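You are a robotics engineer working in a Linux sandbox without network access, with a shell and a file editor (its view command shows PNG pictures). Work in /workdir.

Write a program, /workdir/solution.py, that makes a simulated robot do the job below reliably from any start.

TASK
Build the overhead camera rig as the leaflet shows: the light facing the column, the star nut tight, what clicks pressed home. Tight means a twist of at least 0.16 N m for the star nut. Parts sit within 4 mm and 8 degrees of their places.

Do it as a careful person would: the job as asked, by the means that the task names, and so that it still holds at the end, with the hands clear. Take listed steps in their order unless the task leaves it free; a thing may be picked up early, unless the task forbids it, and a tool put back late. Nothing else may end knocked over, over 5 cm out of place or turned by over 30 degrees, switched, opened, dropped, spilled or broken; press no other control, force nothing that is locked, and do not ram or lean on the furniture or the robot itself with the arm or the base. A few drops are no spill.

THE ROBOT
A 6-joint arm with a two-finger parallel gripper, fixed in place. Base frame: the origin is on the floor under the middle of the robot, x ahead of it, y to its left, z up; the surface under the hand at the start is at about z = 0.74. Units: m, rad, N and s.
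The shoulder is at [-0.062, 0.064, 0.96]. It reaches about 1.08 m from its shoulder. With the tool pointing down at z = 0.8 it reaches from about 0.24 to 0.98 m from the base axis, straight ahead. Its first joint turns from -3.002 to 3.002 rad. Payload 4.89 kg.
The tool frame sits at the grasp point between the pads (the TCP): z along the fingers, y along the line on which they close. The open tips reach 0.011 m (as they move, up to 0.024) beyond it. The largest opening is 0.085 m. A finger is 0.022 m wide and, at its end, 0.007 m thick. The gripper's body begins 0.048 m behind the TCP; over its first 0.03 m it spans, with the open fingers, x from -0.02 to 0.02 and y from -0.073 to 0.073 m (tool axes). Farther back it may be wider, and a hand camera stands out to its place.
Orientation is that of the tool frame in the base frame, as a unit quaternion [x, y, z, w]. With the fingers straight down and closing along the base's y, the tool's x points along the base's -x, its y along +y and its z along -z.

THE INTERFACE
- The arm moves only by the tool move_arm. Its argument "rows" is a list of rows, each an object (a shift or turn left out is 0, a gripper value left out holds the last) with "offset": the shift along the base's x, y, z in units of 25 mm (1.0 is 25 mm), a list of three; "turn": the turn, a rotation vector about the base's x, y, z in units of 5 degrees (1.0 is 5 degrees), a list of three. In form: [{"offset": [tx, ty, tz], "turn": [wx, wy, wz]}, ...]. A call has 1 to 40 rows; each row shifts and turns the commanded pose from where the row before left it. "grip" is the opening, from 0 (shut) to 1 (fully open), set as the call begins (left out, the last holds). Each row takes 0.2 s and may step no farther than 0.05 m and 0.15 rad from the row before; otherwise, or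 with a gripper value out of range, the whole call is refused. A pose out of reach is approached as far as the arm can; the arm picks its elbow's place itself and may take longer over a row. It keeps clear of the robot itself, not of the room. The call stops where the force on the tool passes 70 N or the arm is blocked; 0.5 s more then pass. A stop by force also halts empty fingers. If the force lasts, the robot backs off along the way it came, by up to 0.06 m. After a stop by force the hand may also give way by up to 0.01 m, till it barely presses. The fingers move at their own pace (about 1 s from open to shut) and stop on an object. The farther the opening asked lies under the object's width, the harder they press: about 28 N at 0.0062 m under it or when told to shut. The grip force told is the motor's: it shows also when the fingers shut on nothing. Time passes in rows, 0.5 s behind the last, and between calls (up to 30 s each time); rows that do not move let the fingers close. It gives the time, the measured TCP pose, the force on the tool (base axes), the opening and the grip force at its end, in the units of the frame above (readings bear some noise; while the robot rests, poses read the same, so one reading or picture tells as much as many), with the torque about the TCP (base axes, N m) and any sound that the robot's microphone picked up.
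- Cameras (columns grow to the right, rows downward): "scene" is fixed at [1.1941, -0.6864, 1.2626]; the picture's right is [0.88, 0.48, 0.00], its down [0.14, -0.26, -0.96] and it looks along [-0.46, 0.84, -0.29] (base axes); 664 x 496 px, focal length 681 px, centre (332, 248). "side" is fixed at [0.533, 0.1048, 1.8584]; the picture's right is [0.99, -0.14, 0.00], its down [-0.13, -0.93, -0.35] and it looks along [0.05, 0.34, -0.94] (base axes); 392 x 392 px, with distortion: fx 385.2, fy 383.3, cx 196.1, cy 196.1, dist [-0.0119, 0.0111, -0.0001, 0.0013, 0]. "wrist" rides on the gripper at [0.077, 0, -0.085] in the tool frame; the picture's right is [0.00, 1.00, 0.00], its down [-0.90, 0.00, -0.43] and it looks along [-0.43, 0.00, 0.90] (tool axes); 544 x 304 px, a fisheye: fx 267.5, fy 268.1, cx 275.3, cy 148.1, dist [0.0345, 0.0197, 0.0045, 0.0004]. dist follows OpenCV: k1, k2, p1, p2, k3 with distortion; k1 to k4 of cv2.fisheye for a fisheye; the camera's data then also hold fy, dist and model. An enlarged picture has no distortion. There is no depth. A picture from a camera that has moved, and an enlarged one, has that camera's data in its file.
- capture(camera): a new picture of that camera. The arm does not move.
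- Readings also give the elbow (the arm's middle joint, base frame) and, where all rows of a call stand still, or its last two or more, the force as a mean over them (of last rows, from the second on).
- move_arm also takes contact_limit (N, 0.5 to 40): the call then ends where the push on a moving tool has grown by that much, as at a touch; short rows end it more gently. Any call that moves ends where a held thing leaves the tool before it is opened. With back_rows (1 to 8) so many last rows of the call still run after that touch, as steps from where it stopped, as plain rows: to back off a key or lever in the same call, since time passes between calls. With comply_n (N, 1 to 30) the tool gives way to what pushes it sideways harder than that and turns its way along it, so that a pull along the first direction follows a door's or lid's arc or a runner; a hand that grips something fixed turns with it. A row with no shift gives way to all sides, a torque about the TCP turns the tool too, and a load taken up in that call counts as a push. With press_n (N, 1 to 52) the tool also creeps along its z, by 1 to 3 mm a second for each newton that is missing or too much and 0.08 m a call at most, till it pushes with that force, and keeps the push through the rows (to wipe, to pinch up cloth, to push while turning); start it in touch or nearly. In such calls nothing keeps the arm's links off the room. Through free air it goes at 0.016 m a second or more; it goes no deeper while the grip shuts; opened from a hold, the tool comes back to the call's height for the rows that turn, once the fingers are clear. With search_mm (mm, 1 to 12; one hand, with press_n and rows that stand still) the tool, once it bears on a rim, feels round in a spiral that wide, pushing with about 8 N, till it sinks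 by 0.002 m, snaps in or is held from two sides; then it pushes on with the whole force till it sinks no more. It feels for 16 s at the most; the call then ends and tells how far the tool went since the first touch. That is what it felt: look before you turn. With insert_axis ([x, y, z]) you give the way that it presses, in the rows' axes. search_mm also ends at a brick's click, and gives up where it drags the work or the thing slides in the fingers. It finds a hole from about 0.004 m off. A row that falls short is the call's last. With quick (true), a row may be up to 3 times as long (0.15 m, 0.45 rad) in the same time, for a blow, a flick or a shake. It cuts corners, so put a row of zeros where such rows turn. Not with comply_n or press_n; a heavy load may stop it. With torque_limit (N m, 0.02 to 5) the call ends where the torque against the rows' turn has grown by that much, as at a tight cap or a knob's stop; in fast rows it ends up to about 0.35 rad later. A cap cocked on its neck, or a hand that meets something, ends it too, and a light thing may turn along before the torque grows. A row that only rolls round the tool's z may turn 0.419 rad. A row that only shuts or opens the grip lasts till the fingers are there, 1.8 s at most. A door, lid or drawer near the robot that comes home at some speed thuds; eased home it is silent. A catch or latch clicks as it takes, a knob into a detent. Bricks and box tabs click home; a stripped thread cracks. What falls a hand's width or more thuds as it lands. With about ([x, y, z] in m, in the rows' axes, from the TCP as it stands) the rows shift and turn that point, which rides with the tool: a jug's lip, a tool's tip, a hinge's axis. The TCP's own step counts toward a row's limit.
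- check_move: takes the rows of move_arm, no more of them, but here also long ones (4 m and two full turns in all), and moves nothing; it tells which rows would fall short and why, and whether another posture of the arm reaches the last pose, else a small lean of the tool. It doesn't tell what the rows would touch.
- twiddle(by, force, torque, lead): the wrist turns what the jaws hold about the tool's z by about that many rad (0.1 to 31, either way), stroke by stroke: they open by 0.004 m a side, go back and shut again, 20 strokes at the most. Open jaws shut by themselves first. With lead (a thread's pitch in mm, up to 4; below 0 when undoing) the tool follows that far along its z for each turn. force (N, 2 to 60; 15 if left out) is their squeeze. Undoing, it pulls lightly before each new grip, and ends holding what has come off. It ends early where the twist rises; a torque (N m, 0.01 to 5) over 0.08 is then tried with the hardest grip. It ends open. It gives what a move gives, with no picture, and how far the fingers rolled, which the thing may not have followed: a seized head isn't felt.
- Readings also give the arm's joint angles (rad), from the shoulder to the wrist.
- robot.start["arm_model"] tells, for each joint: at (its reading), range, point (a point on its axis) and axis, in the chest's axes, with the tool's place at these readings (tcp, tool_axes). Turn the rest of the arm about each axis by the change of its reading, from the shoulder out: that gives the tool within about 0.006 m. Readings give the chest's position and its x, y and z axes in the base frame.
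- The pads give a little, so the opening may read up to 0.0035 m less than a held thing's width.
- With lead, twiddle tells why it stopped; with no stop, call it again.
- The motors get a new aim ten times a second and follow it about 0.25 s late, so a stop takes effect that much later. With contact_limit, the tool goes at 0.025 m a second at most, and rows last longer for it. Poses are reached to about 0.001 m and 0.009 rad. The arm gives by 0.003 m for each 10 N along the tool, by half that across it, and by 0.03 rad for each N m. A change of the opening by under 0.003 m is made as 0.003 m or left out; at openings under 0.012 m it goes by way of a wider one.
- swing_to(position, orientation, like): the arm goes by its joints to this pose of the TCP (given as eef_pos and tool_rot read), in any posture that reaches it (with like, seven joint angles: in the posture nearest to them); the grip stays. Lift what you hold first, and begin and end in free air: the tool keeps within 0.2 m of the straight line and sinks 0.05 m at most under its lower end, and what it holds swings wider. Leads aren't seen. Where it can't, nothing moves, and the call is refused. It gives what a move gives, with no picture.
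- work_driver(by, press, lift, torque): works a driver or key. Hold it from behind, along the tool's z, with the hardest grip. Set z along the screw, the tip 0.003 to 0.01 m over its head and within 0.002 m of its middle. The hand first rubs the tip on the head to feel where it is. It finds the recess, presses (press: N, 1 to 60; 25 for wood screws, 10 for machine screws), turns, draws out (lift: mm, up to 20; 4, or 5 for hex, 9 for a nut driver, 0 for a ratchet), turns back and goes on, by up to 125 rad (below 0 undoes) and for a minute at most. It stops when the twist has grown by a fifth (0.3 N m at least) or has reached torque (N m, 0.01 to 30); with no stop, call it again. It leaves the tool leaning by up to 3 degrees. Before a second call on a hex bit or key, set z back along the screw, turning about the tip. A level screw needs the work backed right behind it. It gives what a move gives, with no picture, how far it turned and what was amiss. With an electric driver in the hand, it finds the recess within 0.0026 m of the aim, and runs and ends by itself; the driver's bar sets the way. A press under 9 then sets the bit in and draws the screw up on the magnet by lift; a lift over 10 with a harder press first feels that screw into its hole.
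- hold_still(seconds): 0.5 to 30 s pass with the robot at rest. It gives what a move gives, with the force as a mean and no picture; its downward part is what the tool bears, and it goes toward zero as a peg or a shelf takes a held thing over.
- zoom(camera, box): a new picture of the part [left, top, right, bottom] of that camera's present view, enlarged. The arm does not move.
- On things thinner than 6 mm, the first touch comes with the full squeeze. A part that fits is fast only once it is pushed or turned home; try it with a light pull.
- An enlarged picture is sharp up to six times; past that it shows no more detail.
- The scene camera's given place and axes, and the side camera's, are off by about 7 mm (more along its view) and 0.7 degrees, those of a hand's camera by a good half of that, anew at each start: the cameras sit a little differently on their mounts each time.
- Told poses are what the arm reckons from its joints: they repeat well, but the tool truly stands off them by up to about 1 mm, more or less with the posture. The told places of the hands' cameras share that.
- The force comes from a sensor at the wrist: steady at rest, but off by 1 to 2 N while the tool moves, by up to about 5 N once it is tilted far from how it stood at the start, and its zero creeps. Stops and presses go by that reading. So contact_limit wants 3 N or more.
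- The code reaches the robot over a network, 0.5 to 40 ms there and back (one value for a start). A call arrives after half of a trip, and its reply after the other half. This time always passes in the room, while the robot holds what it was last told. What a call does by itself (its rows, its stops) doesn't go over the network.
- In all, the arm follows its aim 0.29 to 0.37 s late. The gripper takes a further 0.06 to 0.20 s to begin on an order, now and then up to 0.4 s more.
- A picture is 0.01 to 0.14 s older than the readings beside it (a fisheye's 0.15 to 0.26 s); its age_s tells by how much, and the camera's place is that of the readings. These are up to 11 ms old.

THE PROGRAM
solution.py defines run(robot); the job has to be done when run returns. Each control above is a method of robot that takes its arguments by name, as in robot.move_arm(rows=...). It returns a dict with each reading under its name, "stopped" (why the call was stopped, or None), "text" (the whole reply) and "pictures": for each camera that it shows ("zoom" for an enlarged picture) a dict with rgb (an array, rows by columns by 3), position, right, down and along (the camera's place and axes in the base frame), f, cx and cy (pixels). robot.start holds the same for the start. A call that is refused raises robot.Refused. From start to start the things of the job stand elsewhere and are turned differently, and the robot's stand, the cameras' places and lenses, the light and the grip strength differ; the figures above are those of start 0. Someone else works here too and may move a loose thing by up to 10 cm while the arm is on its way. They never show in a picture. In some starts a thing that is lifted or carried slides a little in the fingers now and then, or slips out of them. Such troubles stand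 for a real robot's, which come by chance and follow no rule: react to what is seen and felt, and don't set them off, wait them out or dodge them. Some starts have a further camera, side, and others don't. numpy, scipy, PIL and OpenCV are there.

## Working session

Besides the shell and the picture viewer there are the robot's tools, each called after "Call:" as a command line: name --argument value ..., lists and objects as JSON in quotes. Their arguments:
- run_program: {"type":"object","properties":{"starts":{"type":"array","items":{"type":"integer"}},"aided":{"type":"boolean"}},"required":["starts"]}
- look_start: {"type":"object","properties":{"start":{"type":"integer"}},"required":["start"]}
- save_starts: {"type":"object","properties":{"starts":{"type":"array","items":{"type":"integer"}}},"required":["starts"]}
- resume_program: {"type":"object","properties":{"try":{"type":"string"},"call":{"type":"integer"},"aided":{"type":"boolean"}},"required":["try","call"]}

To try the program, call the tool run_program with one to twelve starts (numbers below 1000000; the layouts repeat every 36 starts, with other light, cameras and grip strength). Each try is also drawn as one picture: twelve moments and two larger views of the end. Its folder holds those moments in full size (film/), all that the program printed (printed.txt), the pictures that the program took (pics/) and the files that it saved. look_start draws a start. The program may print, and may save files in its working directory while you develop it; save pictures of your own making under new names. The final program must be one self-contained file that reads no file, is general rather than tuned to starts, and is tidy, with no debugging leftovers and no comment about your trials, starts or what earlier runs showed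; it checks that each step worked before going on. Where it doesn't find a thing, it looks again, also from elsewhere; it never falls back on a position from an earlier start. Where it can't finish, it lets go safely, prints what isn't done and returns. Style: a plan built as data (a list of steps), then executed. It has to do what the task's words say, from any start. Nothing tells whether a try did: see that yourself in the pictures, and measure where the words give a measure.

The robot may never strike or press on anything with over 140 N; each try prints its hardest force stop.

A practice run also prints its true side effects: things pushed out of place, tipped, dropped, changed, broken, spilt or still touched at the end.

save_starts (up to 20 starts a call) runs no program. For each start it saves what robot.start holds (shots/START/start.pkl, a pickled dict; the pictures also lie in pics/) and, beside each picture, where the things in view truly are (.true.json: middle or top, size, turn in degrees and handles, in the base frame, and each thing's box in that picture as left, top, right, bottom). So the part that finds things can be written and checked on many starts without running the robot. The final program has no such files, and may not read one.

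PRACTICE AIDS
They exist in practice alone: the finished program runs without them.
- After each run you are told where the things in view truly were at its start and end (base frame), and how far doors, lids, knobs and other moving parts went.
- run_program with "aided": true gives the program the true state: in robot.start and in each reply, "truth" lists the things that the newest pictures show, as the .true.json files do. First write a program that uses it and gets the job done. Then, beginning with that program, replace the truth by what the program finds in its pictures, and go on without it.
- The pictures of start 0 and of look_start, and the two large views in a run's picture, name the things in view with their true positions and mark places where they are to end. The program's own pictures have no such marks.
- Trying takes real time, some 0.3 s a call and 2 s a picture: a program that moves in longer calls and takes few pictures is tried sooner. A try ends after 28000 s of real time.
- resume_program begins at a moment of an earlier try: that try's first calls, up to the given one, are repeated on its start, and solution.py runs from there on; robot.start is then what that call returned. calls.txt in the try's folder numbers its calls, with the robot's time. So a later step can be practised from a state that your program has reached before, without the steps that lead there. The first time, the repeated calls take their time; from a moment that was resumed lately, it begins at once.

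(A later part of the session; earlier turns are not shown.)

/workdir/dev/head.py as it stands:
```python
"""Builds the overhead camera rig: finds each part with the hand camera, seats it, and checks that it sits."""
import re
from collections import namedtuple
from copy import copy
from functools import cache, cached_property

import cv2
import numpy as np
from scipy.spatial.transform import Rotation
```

```bash
cd /workdir && wc -l dev/[a-j]_*.py dev/head.py && cat dev/j_job.py
```

```text
    79 dev/a_geo.py
    98 dev/b_arm.py
   170 dev/c_shape.py
   183 dev/d_parts.py
   353 dev/e_vision.py
   291 dev/f_motion.py
   180 dev/g_bench.py
   144 dev/h_plan.py
   231 dev/i_eyes.py
   445 dev/j_job.py
    11 dev/head.py
  2185 total


# ---------------------------------------------------------------- doing the work

PAD_FRICTION, LIGHT_PULL, SQUASH = 0.75, 3.0, 5 * MM
PLAY = np.radians(3.2)  # how far the nut drags the boom round, through the play of the joints


class Builder:
    """Carries out the plan."""

    def __init__(self, robot):
        self.hand = hand = Hand(robot)
        pictures = robot.start['pictures']
        self.bench = Bench(find_table([pictures['scene'], pictures['wrist']], hand.arm.base).pose, hand.arm.base)
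        self.scout, self.planned_for, self.fast = Scout(hand, self.bench), None, set()
        self.setbacks = self.surveyed = self.reviews = 0

    def go(self, tool):
        """Travels to a tool pose."""
        goal = self.hand.arm.joints(tool)
        if self.hand.arm.slack(goal) < -0.03 or not self.hand.travel(goal, self.bench.obstacles(), self.bench.table):
            raise Setback('there is no free way')

    def opening_for(self, part, tool, width, back):
        """The widest useful opening with which the fingers pass freely to or from a hold."""
        way, world = shifted(np.tile(tool, (4, 1, 1)), -np.outer(np.linspace(0, back, 4), tool[:3, 2])), self.bench.obstacles(part)
        openings = np.minimum(width + 2 * (SIDE_GAP + np.arange(5) * MM), FULL_OPENING)
        gaps = [min(finger_gap(way, opening, world).min(), (opening - width) / 2 - 3 * MM) for opening in openings]
        return openings[np.argmax(gaps + 0.05 * openings)]

    def take(self, part, transfer, views):
        """Shuts the fingers on a part, after a last look at it."""
        hand, bench = self.hand, self.bench
        tool = bench.poses[part] @ transfer.hold
        opening = self.opening_for(part, tool, transfer.width, transfer.back)
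        hand.grip(opening)
        self.go(shifted(tool, -transfer.back * tool[:3, 2]))
        hand.rest()
        near = part.hull[np.linalg.norm(part.hull - transfer.hold[:3, 3], axis=1) < 0.1]
        view, hiders = hand.snap(carry(bench.poses[part], near)), bench.hiders(part)
        fit = refine(part, bench.poses[part], views + [view], hiders, FINE, leeway(3, 0.3 if part is STAND else 5))
        last = refine(part, fit.pose, [view], hiders, FINE[-1:])
        if last.quality < 0.55 * fit.quality and last.shown > 25:
            raise Setback(f'the {part.name} has moved')
        bench.poses[part], tool = fit.pose, fit.pose @ transfer.hold
        hand.slide(shifted(tool, -(transfer.back - 0.008) * tool[:3, 2]), 0.05)
        hand.slide(tool, 0.02, contact_limit=6)
        if hand.stopped or not self.clasp(part, transfer.width):
            hand.grip(opening)
            hand.withdraw(transfer.back)
            raise Setback(f'the fingers did not get hold of the {part.name}')
        hand.load = Load(part, inv(hand.tool) @ bench.poses.pop(part), transfer.width if part.squashed else hand.width)

    def clasp(self, part, width):
        """Shuts the fingers on a part of this width, lightly on a soft one; True if they hold it."""
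        hand = self.hand
        if not part.squashed:
            hand.grip(0)
            return hand.squeeze > 5 and abs(hand.width - width) < 4.5 * MM
        for _ in range(3):
            if hand.cradle(width - SQUASH) and hand.squeeze > 1.5:
                return True
            hand.grip(width + 2 * SIDE_GAP)
        return False

    def lift(self, height):
        self.hand.feel_to(shifted(self.hand.tool, height * Z), limit=15)
        self.scout.check_load()

    def release(self):
        """Lets go of the load where it is and draws back."""
        hand, (part, grip, width) = self.hand, self.hand.load
        back = run_up(part, inv(grip), width)
        self.bench.poses[part], hand.load = hand.tool @ grip, None
        hand.grip(self.opening_for(part, hand.tool, width, back))
        hand.withdraw(back)

    def placement(self, T, rise):
        """Of the equal ways to bring the load down to pose T, the best one's cost and turn."""
        part, grip, width = self.hand.load
        tools, back = T @ part.symmetries @ inv(grip), run_up(part, inv(grip), width)
        costs = access(self.hand, tools, width, back, rise[2], self.bench.obstacles(), least=-1.5 * MM)
        return costs.min(), part.symmetries[costs.argmin()]

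    def hover(self, T, rise, points=()):
        """Brings the load over a pose and measures it there; returns its turn and a view that shows the points, too."""
        hand = self.hand
        for _ in range(3):
            cost, symmetry = self.placement(T, rise)
            if cost == np.inf:
                break
            self.go(shifted(T, rise) @ symmetry @ inv(hand.load.grip))
            before, view = hand.load.grip, self.scout.check_load(points)
            distance, angle = hand.load.part.differ(before, hand.load.grip)
            if distance < 4 * MM and angle < 0.08:
                return symmetry, view
        raise Setback(f'the {hand.load.part.name} cannot be put there as it is held')

    def set_down(self, T):
        """Stands the load at a pose on the table and lets go of it."""
        hand = self.hand
        symmetry, _ = self.hover(T, LIFT * Z)
        hand.settle_at(shifted(T, 8 * MM * Z) @ symmetry @ inv(hand.load.grip))
        hand.slide(shifted(hand.tool, -14 * MM * Z), 0.005, contact_limit=3)
        hand.require_load()
        self.release()

    def height(self, step):
        """How far the load is above its seat."""
        return (inv(self.bench.seat(step)) @ self.hand.tool @ self.hand.load.grip)[2, 3]

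    def way_in(self, step):
        """The direction in which the step's part is pressed."""
        return self.bench.poses[STAND][:3, :3] @ spin(Y, step.lean) @ -Z

    def line_up(self, step):
        """Brings the load just over its seat, checking both on the way."""
        hand, bench, depth = self.hand, self.bench, step.depth * MM
        seat = bench.seat(step)
        mouth = carry(seat, grid([-0.02, 0.02], [-0.02, 0.02], [depth - 0.02, depth]))
        symmetry, view = self.hover(seat, (depth + HOVER) * seat[:3, 2], mouth)
        hiders = bench.hiders(step.onto) + step.part.solids.at(hand.tool @ hand.load.grip)
        fit = refine(step.onto, bench.poses[step.onto], [view], hiders, FINE, leeway(0.7, 0.2))
        if fit.quality > 0.4:
            bench.move(step.onto, fit.pose)
        elif fit.quality < 0.12 and fit.shown > 60:
            raise Setback(f'the {step.onto.name} has moved')
        hand.settle_at(bench.seat(step) @ pose(None, (depth + 3 * MM) * Z) @ symmetry @ inv(hand.load.grip))

    def lower(self, step):
        """Feels the load down into its seat, searching for the opening if it meets the rim."""
        hand, down = self.hand, -self.bench.seat(step)[:3, 2]
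        entered = THREAD + 3 * MM if step.twist else np.clip(step.depth / 2, 4, 6) * MM
        for attempt in range(4):
            for height, speed in ((step.depth * MM - 7 * MM, 0.005), (-1.5 * MM, 0.01)):
                if self.height(step) > max(height, -1.5 * MM) + MM:
                    hand.slide(shifted(hand.tool, (self.height(step) - height) * down), speed, contact_limit=4 + attempt)
                    if hand.stopped:
                        break
            hand.require_load()
            if self.height(step) < entered:
                return
            if attempt in (1, 2):
                hand.bear(down, 9, search_mm=4)
                hand.bear(down, 1)
        hand.slide(shifted(hand.tool, (self.height(step) - step.depth * MM - HOVER) * down), 0.03)
        raise Setback(f'the {step.part.name} did not find its way in')

    def press(self, step):
        """Pushes the load home as hard as the hold allows; True if something clicked."""
        hand, before = self.hand, self.hand.clicks
        if step.clicks or step.twist:
            hand.push(self.way_in(step), min(step.force, PAD_FRICTION * hand.squeeze), lambda: hand.clicks > before)
        elif self.height(step) > 1.5 * MM:
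            hand.push(self.way_in(step), step.force, lambda: self.height(step) < 0)
        hand.require_load()
        hand.load = hand.load._replace(grip=inv(hand.tool) @ shifted(hand.tool @ hand.load.grip, max(-self.height(step), 0) * Z))
        return hand.clicks > before

    def touch(self, tool):
        """Feels the shut finger tips down onto something at a tool pose."""
        self.hand.grip(0)
        self.go(shifted(tool, LIFT * Z))
        self.hand.slide(shifted(tool, -4 * MM * Z), 0.01, contact_limit=4)

    def tamp(self, step):
        """Presses a part that stands in its seat with the shut finger tips."""
        hand, bench, before = self.hand, self.bench, self.hand.clicks
        top = carry(bench.poses[step.part], step.part.corners[:, 2].max() * Z[None])
        tools = fingertips_on(top, [0, 15, 30])
        costs = access(hand, tools, 0, 0, LIFT, bench.obstacles(step.part)) + 3 * angle_between(tools[:, :3, 2], -Z)
        if costs.min() == np.inf:
            raise Setback(f'there is no way to press on the {step.part.name}')
        self.touch(tools[costs.argmin()])
        hand.push(self.way_in(step), step.force, lambda: hand.clicks > before)
        hand.slide(shifted(hand.tool, LIFT * Z), 0.05)

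    def drag(self, part):
        """Draws a part that the fingers cannot get around to a freer place."""
        hand, bench = self.hand, self.bench
        tool, shift = plan_drag(hand, bench, part)
        self.touch(tool)
        force = 6 + 2 * STEP_FOR[part].weight
        hand.bear(-Z, force)
        hand.slide(shifted(hand.tool, shift), 0.02, press_n=force, insert_axis=(-Z).tolist())
        hand.bear(-Z, 1, rows=8)
        hand.slide(shifted(hand.tool, LIFT * Z), 0.05)
        bench.poses[part] = shifted(bench.poses[part], 0.6 * shift)

    def secure(self):
        """Tries the column with a light pull at the nut; if a joint of it has let go, sets it upright and presses it home."""
        hand, bench, nut = self.hand, self.bench, STEP_FOR[NUT]
        weight = sum(step.weight for step in PLAN if step.part in bench.rig or bench.at_seat(step.part))
        for _ in range(5):
            if not hand.load:
                views = self.scout.view_seat(nut)
                self.scout.sits(nut, views)
                self.take(NUT, plan_regrip(hand, bench, nut), views)
            if hand.tug(weight + LIGHT_PULL):
                hand.pops = 0
                return
            held = hand.tool @ hand.load.grip
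            hand.settle_at(pose(frame(Z, held[:3, 0]), (*bench.seat(PLAN[0])[:2, 3], held[2, 3])) @ inv(hand.load.grip))
            if not self.press(nut):
                self.release()
                self.tamp(nut)
        raise Setback('the column does not hold')

    def free_roll(self):
        """The range of the last joint within which the hand can turn where it is."""
        hand = self.hand
        q = np.tile(hand.q, (121, 1))
        q[:, 5] = np.linspace(hand.arm.low[5] + 0.1, hand.arm.high[5] - 0.1, len(q))
        world = self.bench.obstacles(BOOM, SILVER_COLUMN)
        gaps = np.minimum(hand.arm.gap(q, world), finger_gap(hand.arm.tool(q), hand.load.width + 3 * SIDE_GAP, world))
        blocked = q[gaps < min(2 * MM, gaps[np.abs(q[:, 5] - hand.q[5]).argmin()] - MM), 5]
        return max([q[0, 5], *blocked[blocked < hand.q[5]] + 0.05]), min([q[-1, 5], *blocked[blocked > hand.q[5]] - 0.05])

    def unwind(self):
        """Takes the twist off the nut; if it has made a joint of the column let go, squares that up and presses it home."""
        if self.hand.twist > 0.12:
            self.hand.roll(-0.025)
        if self.hand.pops:
            self.hand.roll(-PLAY, 0.012)
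            self.secure()

    def regrip(self, step, height):
        """Opens, turns back by whole points of the star, goes down to the nut's height and shuts again."""
        hand, point = self.hand, np.pi / 3
        self.unwind()
        back = np.floor((hand.q[5] - self.free_roll()[0]) / point) * point
        hand.grip(hand.load.width + 3 * SIDE_GAP)
        hand.roll(-back, 0.4, self.height(step) - height)
        hand.grip(0)
        if abs(hand.width - hand.load.width) > 3 * MM:
            raise Setback('the fingers have lost the star nut')

    def screw(self, step):
        """Runs the held nut down, stroke by stroke, and tightens it."""
        hand, height = self.hand, self.height(step)
        for _ in range(60):
            if self.free_roll()[1] - hand.q[5] < 0.8:
                self.regrip(step, max(height, 0))
            start, end = hand.q[5], self.free_roll()[1]
            stroke = min(end - start, 5.2)
            if hand.twist < 0.07:
                hand.roll(stroke, 0.13, stroke / 2 / np.pi * PITCH, torque_limit=0.07)
            for creep in range(60):
                if hand.twist >= step.twist:
                    self.unwind()
                    return self.secure()
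                if end - hand.q[5] < 0.03 or (creep > 8 and hand.twist < 0.07):
                    break
                hand.roll(0.025 if hand.twist > 0.15 else 0.05)
            height -= (hand.q[5] - start) / 2 / np.pi * PITCH
            if height < -THREAD:
                break
        raise Setback('the star nut does not get tight')

    def set_aside(self, part, keep_out=Solids()):
        views = self.scout.locate(part)
        transfer = plan_transfer(self.hand, self.bench, part, None, keep_out, self.setbacks / 2)
        if transfer.cost == np.inf:
            raise Setback(f'the {part.name} cannot be moved out of the way')
        self.take(part, transfer, views)
        self.lift(LIFT)
        self.set_down(transfer.stopover)

    def make_room(self):
        """Draws the stand clear of the wall, if the rig cannot be built where it is."""
        hand, bench = self.hand, self.bench
        for _ in range(5):
            if self.planned_for is not None and STAND.differ(self.planned_for, bench.poses[STAND])[0] < 5 * MM:
                return
            shift = plan_shift(hand, bench)
            if shift is None:
                self.planned_for = bench.poses[STAND]
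                return
            goal, swept, blockers = shift
            for part in blockers:
                self.set_aside(part, swept)
            now, there = bench.poses[STAND], reach(hand, STAND, goal, 0, bench.obstacles(*bench.rig))
            self.take(STAND, plan_hold(hand, bench, STAND, extra=there.costs), [])
            hand.follow(between(now, goal, np.linspace(0, 1, 26)[1:]) @ inv(hand.load.grip), contact_limit=35)
            self.release()
            bench.poses[STAND], moved = now, bench.poses[STAND]
            bench.move(STAND, moved)
            self.scout.measure_stand()

    def clear_for(self, part):
        """Sets aside a neighbour that keeps the fingers from a part; if none does, draws the part out."""
        hand, bench, T = self.hand, self.bench, self.bench.poses[part]
        loose = [other for other in bench.poses if other in LOOSE and other not in [part, *bench.rig]]
        loose.sort(key=lambda other: part.solids.at(T).distance(carry(bench.poses[other], other.hull), 0.3).min())
        now = reach(hand, part, T, LIFT, bench.obstacles(part)).costs.min()
        for other in loose[:3]:
            if reach(hand, part, T, LIFT, bench.obstacles(part, other)).costs.min() < min(now - 1, 3):
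                if reach(hand, other, bench.poses[other], LIFT, bench.obstacles(other)).costs.min() < np.inf:
                    return self.set_aside(other, part.solids.at(T).grown(0.06))
        self.drag(part)

    def bring(self, step):
        """Takes the step's part and brings it into its seat; False if it only got as far as a stopover."""
        hand, bench, part = self.hand, self.bench, step.part
        views = self.scout.locate(part)
        across, height, tilt, turn = self.scout.misfit(step, bench.poses[part])
        if across < 3.5 * MM and -5 * MM < height < step.depth * MM - 2 * MM and max(tilt, turn) < 0.12:
            self.take(part, plan_regrip(hand, bench, step), views)
            if step.clicks and hand.tug(step.weight + LIGHT_PULL / (3 if part is BATTERY else 1)):
                self.fast.add(part)
        else:
            rise = max(LIFT, bench.at_seat(part) * (step.depth * MM + HOVER - height))
            transfer = plan_transfer(hand, bench, part, seat_costs(hand, bench, step), whim=self.setbacks / 2)
            if transfer.cost == np.inf:
                self.clear_for(part)
                return False
            self.take(part, transfer, views)
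            self.fast.discard(part)
            self.lift(rise)
            if transfer.stopover is not None:
                self.set_down(transfer.stopover)
                return False
            self.line_up(step)
        if part not in self.fast:
            self.lower(step)
        return True

    def make_fast(self, step):
        """Goes on until the step's click has been heard and every joint that let go is home again; True if that took work."""
        hand, worked = self.hand, False
        for attempt in range(3):
            if hand.clicks < step.clicks and hand.pops and NUT in self.fast:
                self.secure()
                self.release()
                worked = True
            if hand.clicks >= step.clicks or not step.clicks or step.part in self.fast:
                self.fast.add(step.part)
                return worked or attempt > 0
            if attempt < 2:
                self.tamp(step)
        raise Setback(f'the {step.part.name} did not click')

    def advance(self, step):
        """Takes the step's part one move nearer to its seat; adds it to the rig once it is seen to sit."""
        hand, bench, scout, part = self.hand, self.bench, self.scout, step.part
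        if not scout.measure_seat(step):
            if step.onto is not STAND:
                bench.rig = [member for member in bench.rig if member not in bench.built_on(step.onto)]
            raise Setback(f'the {step.onto.name} is not in its place')
        self.make_room()
        placed = bench.at_seat(part) and (part in self.fast or not (step.clicks or step.twist))
        if not (placed and scout.sits(step, scout.view_seat(step))):
            if not self.bring(step):
                return
            if step.twist:
                self.screw(step)
                self.fast.add(part)
            elif part not in self.fast and self.press(step) and not hand.pops:
                self.fast.add(part)
            self.release()
            if not scout.sits(step, scout.view_seat(step)):
                raise Setback(f'the {part.name} does not sit')
        if self.make_fast(step) and not scout.sits(step, scout.view_seat(step)):
            raise Setback(f'the {part.name} does not sit any more')
        bench.rig.append(part)
        hand.clicks, hand.pops = 0, 0 if NUT in self.fast else hand.pops
        self.setbacks = self.surveyed = 0

    def review(self):
        """Looks the finished rig over; a part that does not seem to sit any more is taken off the list of what is done."""
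        bench, steps = self.bench, [step for step in PLAN if step.onto in (BOOM, CAMERA, MICROPHONE)]
        points = np.concatenate([carry(bench.poses[part], part.hull[::4]) for part in [BOOM] + [step.part for step in steps]])
        views = self.scout.inspect(BOOM, carry(inv(bench.poses[BOOM]), points), 3)
        for step in steps:
            if step.onto not in bench.rig or not self.scout.sits(step, views):
                bench.rig.remove(step.part)

    def let_go(self):
        """Frees the hand: leaves the load in its seat if it is in there, else sets it down on the table."""
        hand, bench = self.hand, self.bench
        if not hand.load:
            return
        hand.rest()
        part, step = hand.load.part, STEP_FOR.get(hand.load.part)
        T = hand.tool @ hand.load.grip
        if not hand.holds_load():
            hand.load = None
            if step and not bench.at_seat(part, T):
                return self.scout.look_around()
            bench.poses[part] = T
            return hand.spread(bench.obstacles())
        if not step or (bench.at_seat(part, T) and self.height(step) < step.depth * MM):
            return self.release()
        poses = list(bench.resting_places(part, hand.tool[:3, 3], Solids()))
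        if not poses:
            raise Setback(f'there is no room to set the {part.name} down')
        self.set_down(min(poses, key=lambda T: self.placement(T, LIFT * Z)[0] + self.setbacks * hand.rng.random()))

    def missing(self):
        return [step for step in PLAN if step.part not in self.bench.rig]

    def proceed(self):
        """Does the next thing that is due; False when nothing is left."""
        self.let_go()
        if STAND not in self.bench.poses:
            self.scout.explore()
        elif self.setbacks >= self.surveyed + 3:
            self.surveyed = self.setbacks
            self.scout.look_around()
        elif self.missing():
            self.advance(self.missing()[0])
        elif self.reviews < 3:
            self.review()
            self.reviews += 1 if self.missing() else 3
        else:
            return False
        return True

    def leave(self):
        """Frees the hand and takes it clear of the work; False while it is not."""
        self.let_go()
        if STAND in self.bench.poses:
            self.scout.stand_back()
        return False

    def persist(self, action, rounds, patience):
        """Repeats an action as long as it has more to do, and tries it again after a setback."""
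        for _ in range(rounds):
            try:
                if not action():
                    return
            except Setback as setback:
                print(setback)
                self.setbacks += 1
                if self.setbacks > patience:
                    return


def run(robot):
    builder = Builder(robot)
    builder.persist(builder.proceed, rounds=120, patience=10)
    builder.persist(builder.leave, rounds=6, patience=20)
    if builder.missing():
        print('not done:', ', '.join(step.part.name for step in builder.missing()))
```

```bash
cd /workdir && cat dev/f_motion.py dev/i_eyes.py
```

```text
# ---------------------------------------------------------------- moving

class Setback(Exception):
    """Something did not work as planned; the step may be tried again."""


Load = namedtuple('Load', 'part grip width')  # a part in the fingers, its pose in the tool frame, the opening that holds it


def finger_gap(tools, opening, world):
    balls = finger_balls(opening)
    return (world.distance(carry(tools, balls[:, :3]), 0.05) - balls[:, 3]).min(axis=-1)


class Hand:
    """The robot's latest readings and its moves."""

    def __init__(self, robot):
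        self.robot, self.arm, self.rng = robot, Arm(robot.start), np.random.default_rng(1)
        self.load, self.clicks, self.pops, self.barred = None, 0, 0, []
        self.note(robot.start)
        self.eye, self.idle = Eye(robot.start['pictures']['wrist'], self.tool), self.wrench

    def note(self, reply):
        self.tool = pose(Rotation.from_quat(reply['tool_rot']).as_matrix(), reply['eef_pos'])
        self.q, self.width = np.delete(reply['joint angles'], 2), reply['width']
        self.wrench = np.array([reply.get('mean force', reply['wrist_force']), reply['ft_torque']])
        self.squeeze, self.stopped = reply['gripper_force'], reply.get('stopped')
        self.listen(reply)

    def listen(self, reply):
        """Counts the joints heard letting go (pops), and those heard going home less these (clicks)."""
        heard = ' '.join(re.findall(r'heard: (.*)', reply.get('text', '')))
        self.pops += heard.count('pop')
        self.clicks += heard.count('snap') + heard.count('click') - heard.count('pop')

    @property
    def pull(self):
        return (self.idle - self.wrench)[0, 2]

    @property
    def twist(self):
        return (self.idle - self.wrench)[1] @ self.tool[:3, 2]

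    def holds_load(self):
        return self.squeeze > (1 if self.load.part.squashed else 2) and self.width > self.load.width / 2

    def require_load(self):
        if not self.holds_load():
            raise Setback(f'the {self.load.part.name} has left the fingers')

    def call(self, control, **arguments):
        reply = getattr(self.robot, control)(**arguments)
        self.note(reply)
        if 'mean force' in reply and self.squeeze < 1:
            self.idle = self.wrench

    def rest(self, seconds=0.5):
        self.call('hold_still', seconds=seconds)

    def grip(self, opening):
        self.call('move_arm', rows=[{}], grip=float(np.clip(opening / FULL_OPENING, 0, 1)))

    def cradle(self, opening):
        """Shuts the fingers to an opening on something soft and lets them come to rest; False if they do not."""
        self.grip(opening)
        readings = [(self.width, self.squeeze)]
        for _ in range(5):
            self.rest()
            readings.append((self.width, self.squeeze))
            if len(readings) > 2 and (np.ptp(readings[-3:], axis=0) < (1.2 * MM, 2)).all():
                return True
        return False

    def follow(self, tools, **options):
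        """Takes the tool through these poses, one row each."""
        before = np.concatenate([self.tool[None], tools[:-1]])
        shifts, turns = (tools - before)[:, :3, 3], rotvec(tools[:, :3, :3] @ before[:, :3, :3].transpose(0, 2, 1))
        self.call('move_arm', rows=[{'offset': (shift / 0.025).tolist(), 'turn': (np.degrees(turn) / 5).tolist()}
                                    for shift, turn in zip(shifts, turns)], **options)

    def slide(self, goal, speed=0.1, **options):
        """Takes the tool straight to a pose."""
        shift, turn = goal[:3, 3] - self.tool[:3, 3], rotvec(goal[:3, :3] @ self.tool[:3, :3].T)
        count = int(np.clip(np.ceil(max(np.linalg.norm(shift) / (0.2 * speed), np.linalg.norm(turn) / 0.08)), 1, 40))
        shares = np.arange(1, count + 1) / count
        self.follow(pose(spin(turn, shares) @ self.tool[:3, :3], self.tool[:3, 3] + shares[:, None] * shift), **options)

    def withdraw(self, distance):
        self.slide(shifted(self.tool, -distance * self.tool[:3, 2]), 0.06)

    def spread(self, world):
        """Opens the fingers as far as there is room."""
        openings = np.linspace(self.width, FULL_OPENING, 6)
        gaps = np.array([finger_gap(self.tool, opening, world) for opening in openings])
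        self.grip(openings[np.minimum.accumulate(gaps) >= min(gaps[0], 3 * MM)][-1])

    def roll(self, angle, pace=0.13, advance=0, **options):
        """Turns the tool about its own axis, by `pace` a row, while it advances along it."""
        shares = np.linspace(0, 1, int(np.clip(np.ceil(abs(angle) / pace), 1, 40)) + 1)[1:]
        self.follow(self.tool @ pose(spin(Z, shares * angle), np.outer(shares, advance * Z)), **options)

    def bear(self, way, force, rows=4, **options):
        self.call('move_arm', rows=[{}] * rows, press_n=float(force), insert_axis=way.tolist(), **options)

    def push(self, way, most, enough):
        """Presses along a way, harder and harder, until that is enough or the tool slides on; then eases off."""
        for force in np.append(np.arange(6, most - 1, 4), most):
            before = self.tool[:3, 3]
            self.bear(way, force)
            if enough() or (force > 16 and (self.tool[:3, 3] - before) @ way > 4 * MM):
                break
        self.bear(way, 1, rows=8)

    def tug(self, limit):
        """Pulls upward with up to this force: True if what the fingers hold stays, False if it comes along."""
        start = self.tool[2, 3]
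        for _ in range(24):
            self.follow(np.array([shifted(self.tool, MM * Z)] * 3))
            if self.pull > limit:
                self.bear(-Z, 1, rows=8)
                return True
            if self.tool[2, 3] - start > 3 * MM:
                break
        return False

    def settle_at(self, goal):
        """Brings the tool to a nearby pose, closely."""
        for _ in range(2):
            distance, angle = apart(self.tool, goal)
            if distance > 0.5 * MM or angle > 0.006:
                self.slide(goal, 0.04)

    def gap(self, q, world):
        """The least free distance of arm, fingers and load in each posture."""
        tools = self.arm.tool(q)
        gap = np.minimum(self.arm.gap(q, world), finger_gap(tools, self.width, world))
        if self.load:
            hull = carry(tools @ self.load.grip, self.load.part.hull)
            gap = np.minimum(gap, np.minimum(world.distance(hull, 0.05), self.arm.forearm_gap(q, hull)).min(axis=-1))
        return gap

    def roomy(self, q, world):
        """Which postures leave room to open and shut the fingers."""
        gaps = [finger_gap(self.arm.tool(q), opening, world) for opening in (0, FULL_OPENING / 2)]
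        return np.min([self.gap(q, world) - 0.008, *gaps], axis=0) > 0.01

    def effort(self, q):
        return np.abs(q - self.q) @ (1, 1, 1, 0.6, 0.6, 0.35)

    def path_cost(self, path, world, table):
        """The cost of a way through these postures; infinite if it comes too near anything."""
        legs = [np.linspace(a, b, 3 + int(np.abs(b - a) @ (40, 40, 30, 20, 15, 8))) for a, b in zip(path, path[1:])]
        q = np.concatenate(legs)
        for barred in self.barred:
            off = np.abs(q - barred).max(axis=1)
            if off.min() < min(0.12, 0.9 * off[0]):
                return np.inf
        track, gap = self.arm.tool(q)[:, :3, 3], self.gap(q, world)
        travel = np.r_[0, np.cumsum(np.linalg.norm(np.diff(track, axis=0), axis=1))]
        needed = np.minimum(gap[0] + 0.15 * travel, gap[-1] + 0.15 * (travel[-1] - travel)) - 3 * MM
        if (gap < np.minimum(needed, 0.02)).any():
            return np.inf
        overhang = np.maximum(-0.28 - carry(inv(table), track)[:, 1], 0).max() if self.load else 0
        return np.abs(np.diff(path, axis=0)).max(axis=1).sum() + 0.7 * len(legs) + 3 * travel[-1] + 20 * overhang

    def detour(self, goal, table, shares, wildness):
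        """Random postures at these shares of the way to the goal, drawn up and away from the wall."""
        low, high = np.array([(0, -0.08, 0), (0, 0.02, 0.1)]) + wildness * np.array([(-0.2, -0.25, 0), (0.2, 0, 0.25)])
        aside = self.rng.uniform(low, high) + 0.3 * wildness * self.rng.uniform(low, high, (len(shares), 3))
        q = self.q + np.outer(shares, goal - self.q)
        q[:, 3:] += self.rng.normal(size=(len(q), 3)) * 0.6 * wildness * self.rng.random()
        line = self.tool[:3, 3] + np.outer(shares, self.arm.tool(goal)[:3, 3] - self.tool[:3, 3])
        return self.arm.joints(pose(self.arm.tool(q)[:, :3, :3], line + aside @ table[:3, :3].T))

    def route(self, goal, world, table):
        """Postures that lead to the goal through free air, or None."""
        best, found = (self.path_cost([self.q, goal], world, table), [goal]), 0
        if best[0] < np.inf and not self.load:
            return best[1]
        for attempt in range(600):
            shares = [(0.5,), (0,), (1,), (0, 1), (0.15, 0.85), (0, 0.5, 1)][attempt % 6]
            vias = self.detour(goal, table, shares, min(attempt / 200, 1) * self.rng.random() ** 0.5)
            if (self.arm.slack(vias) < 0).any() or self.gap(vias, world).min() < 0.01:
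                continue
            cost = self.path_cost([self.q, *vias, goal], world, table)
            best, found = min(best, (cost, [*vias, goal]), key=lambda option: option[0]), found + (cost < np.inf)
            if found >= 6 or (found and attempt > 60):
                break
        return best[1] if best[0] < np.inf else None

    def way_out(self, q, world):
        """A posture with more room, a short straight way from q; None if q has room or there is none."""
        T, gap = self.arm.tool(q), self.gap(q, world)
        if gap > 0.012:
            return None
        lengths, ways = np.linspace(0.005, 0.06, 12), np.r_[sphere_points(120)[:70], [Z, -T[:3, 2]]]
        options = self.arm.joints(pose(T[:3, :3], T[:3, 3] + ways[:, None] * lengths[:, None]))
        usable = (self.arm.slack(options) > 0) & (np.abs(options - q).max(axis=-1) < 0.6)
        gaps = np.where(usable, self.gap(np.where(usable[..., None], options, q), world), -1)
        worth = np.where(np.minimum.accumulate(gaps, axis=1) > gap - 0.5 * MM, np.minimum(gaps, 0.02) - 0.08 * lengths, -1)
        return options.reshape(-1, 6)[worth.argmax()] if worth.max() > gap else None

    def travel(self, goal, world, table):
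        """Goes to a posture through free air, feeling its way out of and into tight places; False if there is no way."""
        exit, entry = self.way_out(self.q, world), self.way_out(goal, world)
        if exit is not None:
            self.feel_to(self.arm.tool(exit))
        for _ in range(6):
            path = self.route(goal if entry is None else entry, world, table)
            if path is None:
                break
            if all(self.swing(q) for q in path):
                if entry is not None:
                    self.feel_to(self.arm.tool(goal))
                return True
        return False

    def feel_to(self, goal, limit=8):
        """Slides to a pose; on meeting something, backs off a little."""
        start = self.tool
        self.slide(goal, 0.025, contact_limit=limit)
        if self.stopped:
            reason = self.stopped
            self.slide(shifted(self.tool, 0.5 * (start - self.tool)[:3, 3]), 0.04)
            raise Setback(f'the hand was stopped: {reason}')

    def swing(self, q):
        """Goes to a posture by the joints, in halves if the way is too curved or is refused; False if it does not get there."""
        way = self.arm.tool(np.linspace(self.q, q, 20))
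        track = way[:, :3, 3]
        stray = np.linalg.norm(track - np.linspace(track[0], track[-1], len(track)), axis=1).max()
        if stray < 0.15 and track[:, 2].min() > track[[0, -1], 2].min() - 0.035:
            try:
                self.call('swing_to', position=track[-1].tolist(), like=np.insert(q, 2, 0).tolist(),
                          orientation=Rotation.from_matrix(way[-1, :3, :3]).as_quat().tolist())
                if self.stopped:
                    raise Setback(f'the arm was stopped on its way: {self.stopped}')
                return np.abs(self.q - q).max() < 0.15
            except self.robot.Refused:
                if np.abs(q - self.q).max() < 0.5:
                    self.barred.append(q)
                    return False
        return self.swing((self.q + q) / 2) and self.swing(q)

    def postures(self, tools):
        """The tool poses that can be used: their indices and their joint angles."""
        q = self.arm.joints(tools)
        usable = np.flatnonzero(self.arm.slack(q) > 0)
        return usable, q[usable]

    def snap(self, points):
        """An enlarged picture of these points from where the hand is."""
        lens = self.eye.lens
        spots = pixels(lens, carry(inv(nudged(self.tool @ self.eye.mount, self.eye.error)), points))
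        size = np.array(lens['rgb'].shape[1::-1])
        low, high = np.clip([spots.min(axis=0), spots.max(axis=0)], 0, size)
        half = np.clip((high - low).max() / 2 + 8, 55, size[1] / 2)
        middle = np.clip((low + high) / 2, half, size - half)
        reply = self.robot.zoom(camera='wrist', box=[int(v) for v in np.r_[middle - half, middle + half]])
        self.listen(reply)
        return View(reply['pictures']['zoom'], self.eye, self.width)

    def look(self, points, distance, world, table, hiders, elevations=(35, 50, 65), unlike=()):
        """Goes where the camera sees these points, from a side unlike the given views', and takes a picture."""
        target = points.mean(axis=0)
        up, around = np.radians(np.meshgrid(elevations, np.arange(0, 360, 20))).reshape(2, -1)
        sides = np.c_[np.cos(up) * np.cos(around), np.cos(up) * np.sin(around), np.sin(up)]
        eyes = np.concatenate([target + sides * distance * far for far in (1, 1.35)])
        hiders = hiders.between(target, 0.1 + np.ptp(points, axis=0).max(), eyes)
        cost = np.array([8 * hiders.hide(points, eye).mean() for eye in eyes]) + np.repeat([0, 1.0], len(sides))
        for view in unlike:
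            cost += 6 * ramp(angle_between(eyes - target, view.camera[:3, 3] - target), 0.3 + 0.09 / distance, 0.2)
        aims = (spin(Z, np.radians(np.arange(0, 360, 20)))[:, None] @ spin(X, np.array([-0.15, 0.1]))).reshape(-1, 3, 3)
        cameras = pose(frame(target - eyes, X + 0.01 * Y)[:, None] @ aims, eyes[:, None]).reshape(-1, 4, 4)
        which, q = self.postures(cameras @ inv(self.eye.mount))
        seen = carry(inv(cameras[which]), points)
        right, down = np.abs(seen[..., 0]) / seen[..., 2], seen[..., 1] / seen[..., 2]
        lost = (np.abs(down) > 0.55) | (right > 0.6) | ((down > 0.14) & (right > self.width * 3.5 - 0.03))
        cost = cost[which // len(aims)] + 8 * lost.mean(axis=1) + self.effort(q) + 2 * ramp(self.arm.slack(q), 0.15, 0)
        order, tries = np.argsort(cost), 0
        for chunk in np.array_split(order, 1 + len(order) // 150):
            for k in chunk[self.roomy(q[chunk], world)][:3] if len(chunk) else ():
                if self.travel(q[k], world, table):
                    self.rest()
                    return self.snap(points)
                tries += 1
            if tries > 5:
                break
        return None



# ---------------------------------------------------------------- looking at the work

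GOOD_FIT, STEADY = 0.42, np.r_[COARSE, FINE[-3:]]


class Scout:
    """Finds and measures things with the hand camera, and keeps the bench's notes up to date."""

    def __init__(self, hand, bench):
        self.hand, self.bench, self.rng = hand, bench, hand.rng
        self.overview, self.wrong = [], []

    def caution(self, height, margin):
        """The room, with everything on the table up to this height taken as filled."""
        return self.bench.room(margin) + Solids.box((-0.6, -0.35, 0), (0.6, 0, height)).at(self.bench.table)

    def survey(self, world):
        """Overlapping views of the whole table, from other sides than the last time."""
        hand, table, views = self.hand, self.bench.table, []
        for x in np.linspace(-0.48, 0.48, 7) * (-1 if (inv(table) @ hand.tool)[0, 3] > 0 else 1):
            patch = carry(table, grid(x + np.linspace(-0.15, 0.15, 4), np.linspace(-0.33, 0.015, 5), [0.01]))
            view = hand.look(patch, 0.37, world, table, self.bench.hiders(*LOOSE), (62, 72, 82), views[-1:] + self.overview)
            views += [view] if view else []
        if not views:
            raise Setback('there is no way to see the table')
        self.overview = views
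        return views

    def explore(self):
        """Finds the table, the stand, the hand camera's error and every part."""
        hand, bench = self.hand, self.bench
        hand.grip(FULL_OPENING)
        views = self.survey(self.caution(0.13, 0.025))
        hand.eye.cast = colour_cast([view.rgb for view in views])
        rough = find_table([view.picture for view in views], hand.arm.base).pose
        bench.table = refine(TABLE, rough, views, blurs=np.r_[10, 8, 6, 4, 3, 2] * MM, tie=FLAT).pose
        fits = search(STAND, views, bench.feet(0.008, bench.table[:3, 3], 0.5), self.rng, count=3)
        if not fits:
            raise Setback('the stand is not to be seen')
        stand, close = fits[0], []
        points = carry(stand.pose, grid(np.linspace(-0.11, 0.11, 4), np.linspace(-0.06, 0.06, 3), [0.03]))
        for _ in range(8):
            view = hand.look(points, 0.24, self.caution(0.13, 0.01), bench.table, bench.room(), (45, 60, 80), close)
            close += [view] if view else []
            if len(close) >= 5:
                stand = calibrate(stand.pose, close, self.rng)
                if stand.quality > 0.62:
                    break
        if len(close) < 5 or stand.quality < 0.55:
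            hand.eye.error = np.zeros(6)
            raise Setback('the views of the stand do not agree')
        bench.table = levelled(refine(TABLE, bench.table, views, blurs=np.r_[6, 4, 3, 2] * MM, tie=FLAT).pose)
        bench.poses[STAND] = stand.pose
        for board in BOARDS:
            fits = search(board, views, bench.feet(0.012), self.rng, bench.hiders(), count=4)
            if fits:
                bench.poses[board] = refine(board, levelled(fits[0].pose), views, bench.hiders(), tie=FLAT).pose
        bench.identify(LOOSE, views, bench.feet(), self.rng)

    def stand_back(self):
        """Takes the hand well above the table's front edge."""
        hand, table, world = self.hand, self.bench.table, self.bench.obstacles()
        spots = carry(table, grid(np.linspace(-0.4, 0.4, 9), [-0.3], [0.36]))
        _, q = hand.postures(pose(spin(Z, np.arange(8) * np.pi / 4)[:, None] @ INVERTED, spots).reshape(-1, 4, 4))
        q = q[hand.gap(q, world) > 0.03]
        if not any(hand.travel(goal, world, table) for goal in q[np.argsort(hand.effort(q))][:12:2]):
            raise Setback('there is no free way back')

    def look_around(self):
        """Finds the stand and all loose parts anew."""
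        bench = self.bench
        self.stand_back()
        self.hand.grip(FULL_OPENING)
        height = max(0.13, *(carry(bench.poses[part], part.hull)[:, 2].max() - TABLE_HEIGHT for part in bench.rig))
        views = self.survey(self.caution(height, 4 * MM))
        hiders = bench.room()
        noted = refine(STAND, bench.poses[STAND], views, hiders, tie=FLAT)
        feet = bench.feet(0.008, bench.poses[STAND][:3, 3], 0.15) * (1, 1, 0) + TABLE_HEIGHT * Z
        found = max([noted] + search(STAND, views, feet, self.rng, hiders, count=3), key=lambda fit: fit.quality)
        bench.move(STAND, noted.pose if noted.quality > 0.9 * found.quality else levelled(found.pose))
        bench.identify([part for part in LOOSE if part not in bench.rig], views, bench.feet(), self.rng, self.wrong)

    def inspect(self, part, points=None, count=2, unlike=(), through=None):
        """Close views of a part, or of some points in its frame, from different sides."""
        bench, views = self.bench, []
        if not self.hand.load and self.hand.width < FULL_OPENING - 3 * MM:
            self.hand.spread(bench.obstacles())
        points = carry(bench.poses[part], part.hull[::3] if points is None else points)
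        distance = max(0.17, 1.1 * np.ptp(points, axis=0).max())
        for _ in range(count):
            view = self.hand.look(points, distance, bench.obstacles(), bench.table, bench.hiders(part, through), unlike=[*unlike, *views])
            views += [view] if view else []
        if not views:
            raise Setback(f'there is no way to see the {part.name}')
        return views

    def best_fit(self, part, views):
        """The part's pose near where it was noted, in whichever way it rests."""
        bench = self.bench
        guess, hiders = bench.poses[part], bench.hiders(part)
        fits = [refine(part, guess, views, hiders)] + sift(part, scattered(part, guess, self.rng, 10, 25), views, self.rng, hiders, 2)
        fits += search(part, views, bench.feet(0.005, part.middle(guess), 0.04), self.rng, hiders, count=4)
        fit = max(fits, key=lambda fit: bench.likelihood(part, fit))
        return refine(part, part.righted(fit.pose), views, hiders, FINE)

    def locate(self, part):
        """Measures a loose part closely, and looks around again if it is not as noted; returns the views."""
        bench = self.bench
        for attempt in range(5):
            if part in bench.poses:
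                views = self.inspect(part)
                fit = self.best_fit(part, views)
                if 0.6 * GOOD_FIT < fit.quality < GOOD_FIT:
                    bench.poses[part] = fit.pose
                    views = self.inspect(part, unlike=views)
                    fit = self.best_fit(part, views)
                if fit.quality > GOOD_FIT - 0.03 * attempt:
                    bench.poses[part] = fit.pose
                    return views + self.orient_light(views) if part is LIGHT else views
                self.wrong = self.wrong[-2:] + [(part, bench.poses.pop(part))]
            self.look_around()
        self.wrong = []
        raise Setback(f'the {part.name} is not to be found')

    def orient_light(self, views):
        """Notes which of the light's faces has the dots; returns the further views that this took."""
        bench, more = self.bench, []
        for _ in range(4):
            vote = light_vote(bench.poses[LIGHT], views + more, bench.hiders(LIGHT))
            if abs(vote) > 0.2:
                bench.poses[LIGHT] = bench.poses[LIGHT] @ turned(Z, 180 * (vote < 0))
                return more
            more += self.inspect(LIGHT, count=1, unlike=views + more)
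        raise Setback('neither face of the light is to be seen')

    def measure_stand(self):
        """Measures the stand and moves the notes of the whole rig with it."""
        bench = self.bench
        for _ in range(3):
            views = self.inspect(STAND, grid(np.linspace(-0.11, 0.11, 4), np.linspace(-0.07, 0.07, 3), [0.02]))
            hiders, guess = bench.hiders(STAND), bench.poses[STAND]
            fits = sift(STAND, scattered(STAND, guess, self.rng, (20, 20, 0), (0, 0, 10)), views, self.rng, hiders, 2)
            fit = max((refine(STAND, levelled(T), views, hiders, tie=FLAT) for T in [guess] + [fit.pose for fit in fits]),
                      key=lambda fit: fit.quality)
            if fit.quality > 0.5:
                return bench.move(STAND, fit.pose)
            self.look_around()
        raise Setback('the stand is not to be found')

    def follow_up(self, base, views):
        """Measures a part of the rig anew, if the views show enough of it; False if they don't show it as expected."""
        bench, hiders = self.bench, self.bench.hiders(base)
        if base is CAMERA:
            found = self.follow_up(BOOM, views)
            seat = CAMERA.aligned(bench.seat(STEP_FOR[CAMERA]), bench.poses[CAMERA])
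            fit = refine(base, seat, views, bench.hiders(base), STEADY, leeway(0.7, (0.4, 0.4, 4)) if found else leeway(3, (1, 1, 4)))
        else:
            guess, tie = bench.poses[base], FLAT if base is STAND else leeway((4, 4, 0.7), (1, 1, 3))
            others = scattered(base, guess, self.rng, 6, (1.5, 1.5, 2), count=1500)
            others = others[distinct(base, others, likeness(base, others, views, 1.5 * MM), 3, 3 * MM)]
            fits = [refine(base, levelled(T) if base is STAND else T, views, hiders, STEADY, tie) for T in [guess, *others]]
            fit = max([fits[0]] + [fit for fit in fits[1:] if fit.quality > 1.15 * fits[0].quality], key=lambda fit: fit.quality)
        if fit.quality < GOOD_FIT - 0.08 or fit.shown < 80:
            return False
        bench.move(base, fit.pose)
        return True

    def surroundings(self, step, within):
        """Points of the rig near a step's seat, in the frame of the part that takes it."""
        bench, seat = self.bench, (np.array(step.at) + step.depth * Z) * MM
        points = step.onto.hull
        if step.onto is CAMERA:
            points = np.r_[points, carry(inv(bench.poses[CAMERA]) @ bench.poses[BOOM], BOOM.hull)]
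        return points[np.linalg.norm(points - seat, axis=1) < within]

    def measure_seat(self, step):
        """Measures the place that takes the step's part; False if the part that offers it is not to be seen there."""
        views = self.inspect(step.onto, self.surroundings(step, 0.09))
        if self.follow_up(step.onto, views):
            return True
        self.measure_stand()
        return self.follow_up(step.onto, self.inspect(step.onto, self.surroundings(step, 0.12), 3, views))

    def check_load(self, points=()):
        """Measures how the part sits in the fingers; returns the view, which also shows the given points."""
        hand, (part, grip, _) = self.hand, self.hand.load
        hand.rest()
        hand.require_load()
        if part.squashed:
            part, grip = part.squashed, part.aligned(grip, turned(Z, 89))
        guess, hiders, blurs = hand.tool @ grip, self.bench.hiders(), STEADY[2:]
        near = carry(guess, part.hull[np.linalg.norm(carry(grip, part.hull), axis=1) < 0.09])
        view = hand.snap(np.concatenate([near, np.reshape(points, (-1, 3))]))
        tie = leeway((3, 0.5, 3), (0.7, 4, 0.7), grip[:3, :3].T)
        fit = refine(part, guess, [view], hiders, blurs, tie)
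        slips = scattered(part, guess, self.rng, (10, 0, 10), (0, 25, 0), hand.tool[:3, :3])
        slips = slips[distinct(part, slips, likeness(part, slips, [view], 1.5 * MM), 5, 3 * MM)]
        for other in (refine(part, T, [view], hiders, blurs, tie) for T in slips):
            if other.quality > 1.15 * fit.quality + 0.03 and other.shown > 0.5 * fit.shown:
                fit = other
        hand.load = hand.load._replace(grip=inv(hand.tool) @ fit.pose)
        return view

    def misfit(self, step, T):
        """How a pose of the step's part lies to its seat: offset across, height, tilt, turn."""
        seat = self.bench.seat(step)
        relative = inv(seat) @ step.part.aligned(T, seat)
        turn = 0 if step.twist else abs(np.arctan2(relative[1, 0], relative[0, 0]))
        return np.hypot(*relative[:2, 3]), relative[2, 3], angle_between(relative[:3, 2], Z), turn

    def view_seat(self, step):
        """Views of the step's part in its seat and of what bears it."""
        seated = step.part.hull[::3] + np.array(step.at) * MM
        return self.inspect(step.onto, np.r_[seated, self.surroundings(step, 0.06)[::2]], through=step.part)

    def sits(self, step, views):
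        """Whether the views show the step's part in its seat; notes its pose."""
        bench, part = self.bench, step.part
        doubt = 1 if self.follow_up(step.onto, views) else 2.5
        seat, hiders = bench.seat(step), bench.hiders(part)
        starts = [seat @ turned(Z, degrees) for degrees in ((0, 20, 40) if step.twist else (0,))]
        tie = leeway((1.5 * doubt, 1.5 * doubt, 1.5), (2, 2, 4) if part is BOOM else (1, 1, 6))
        home = max((refine(part, T, views, hiders, STEADY, tie) for T in starts), key=lambda fit: fit.quality)
        astray = sift(part, scattered(part, seat, self.rng, 8, 12), views, self.rng, hiders, 2)
        fit = max([home] + [fit._replace(quality=fit.quality / 1.2) for fit in astray], key=lambda fit: fit.quality)
        T = part.righted(fit.pose) if step.twist else part.aligned(part.righted(fit.pose), seat)
        bench.poses[part] = T @ turned(Z, 180) if part is LIGHT and light_vote(T, views, hiders) < -0.2 else T
        across, height, tilt, turn = self.misfit(step, bench.poses[part])
        return fit.quality > 0.3 and np.hypot(across / doubt, height) < 3.3 * MM and max(tilt, turn) < np.radians(6.5)
```

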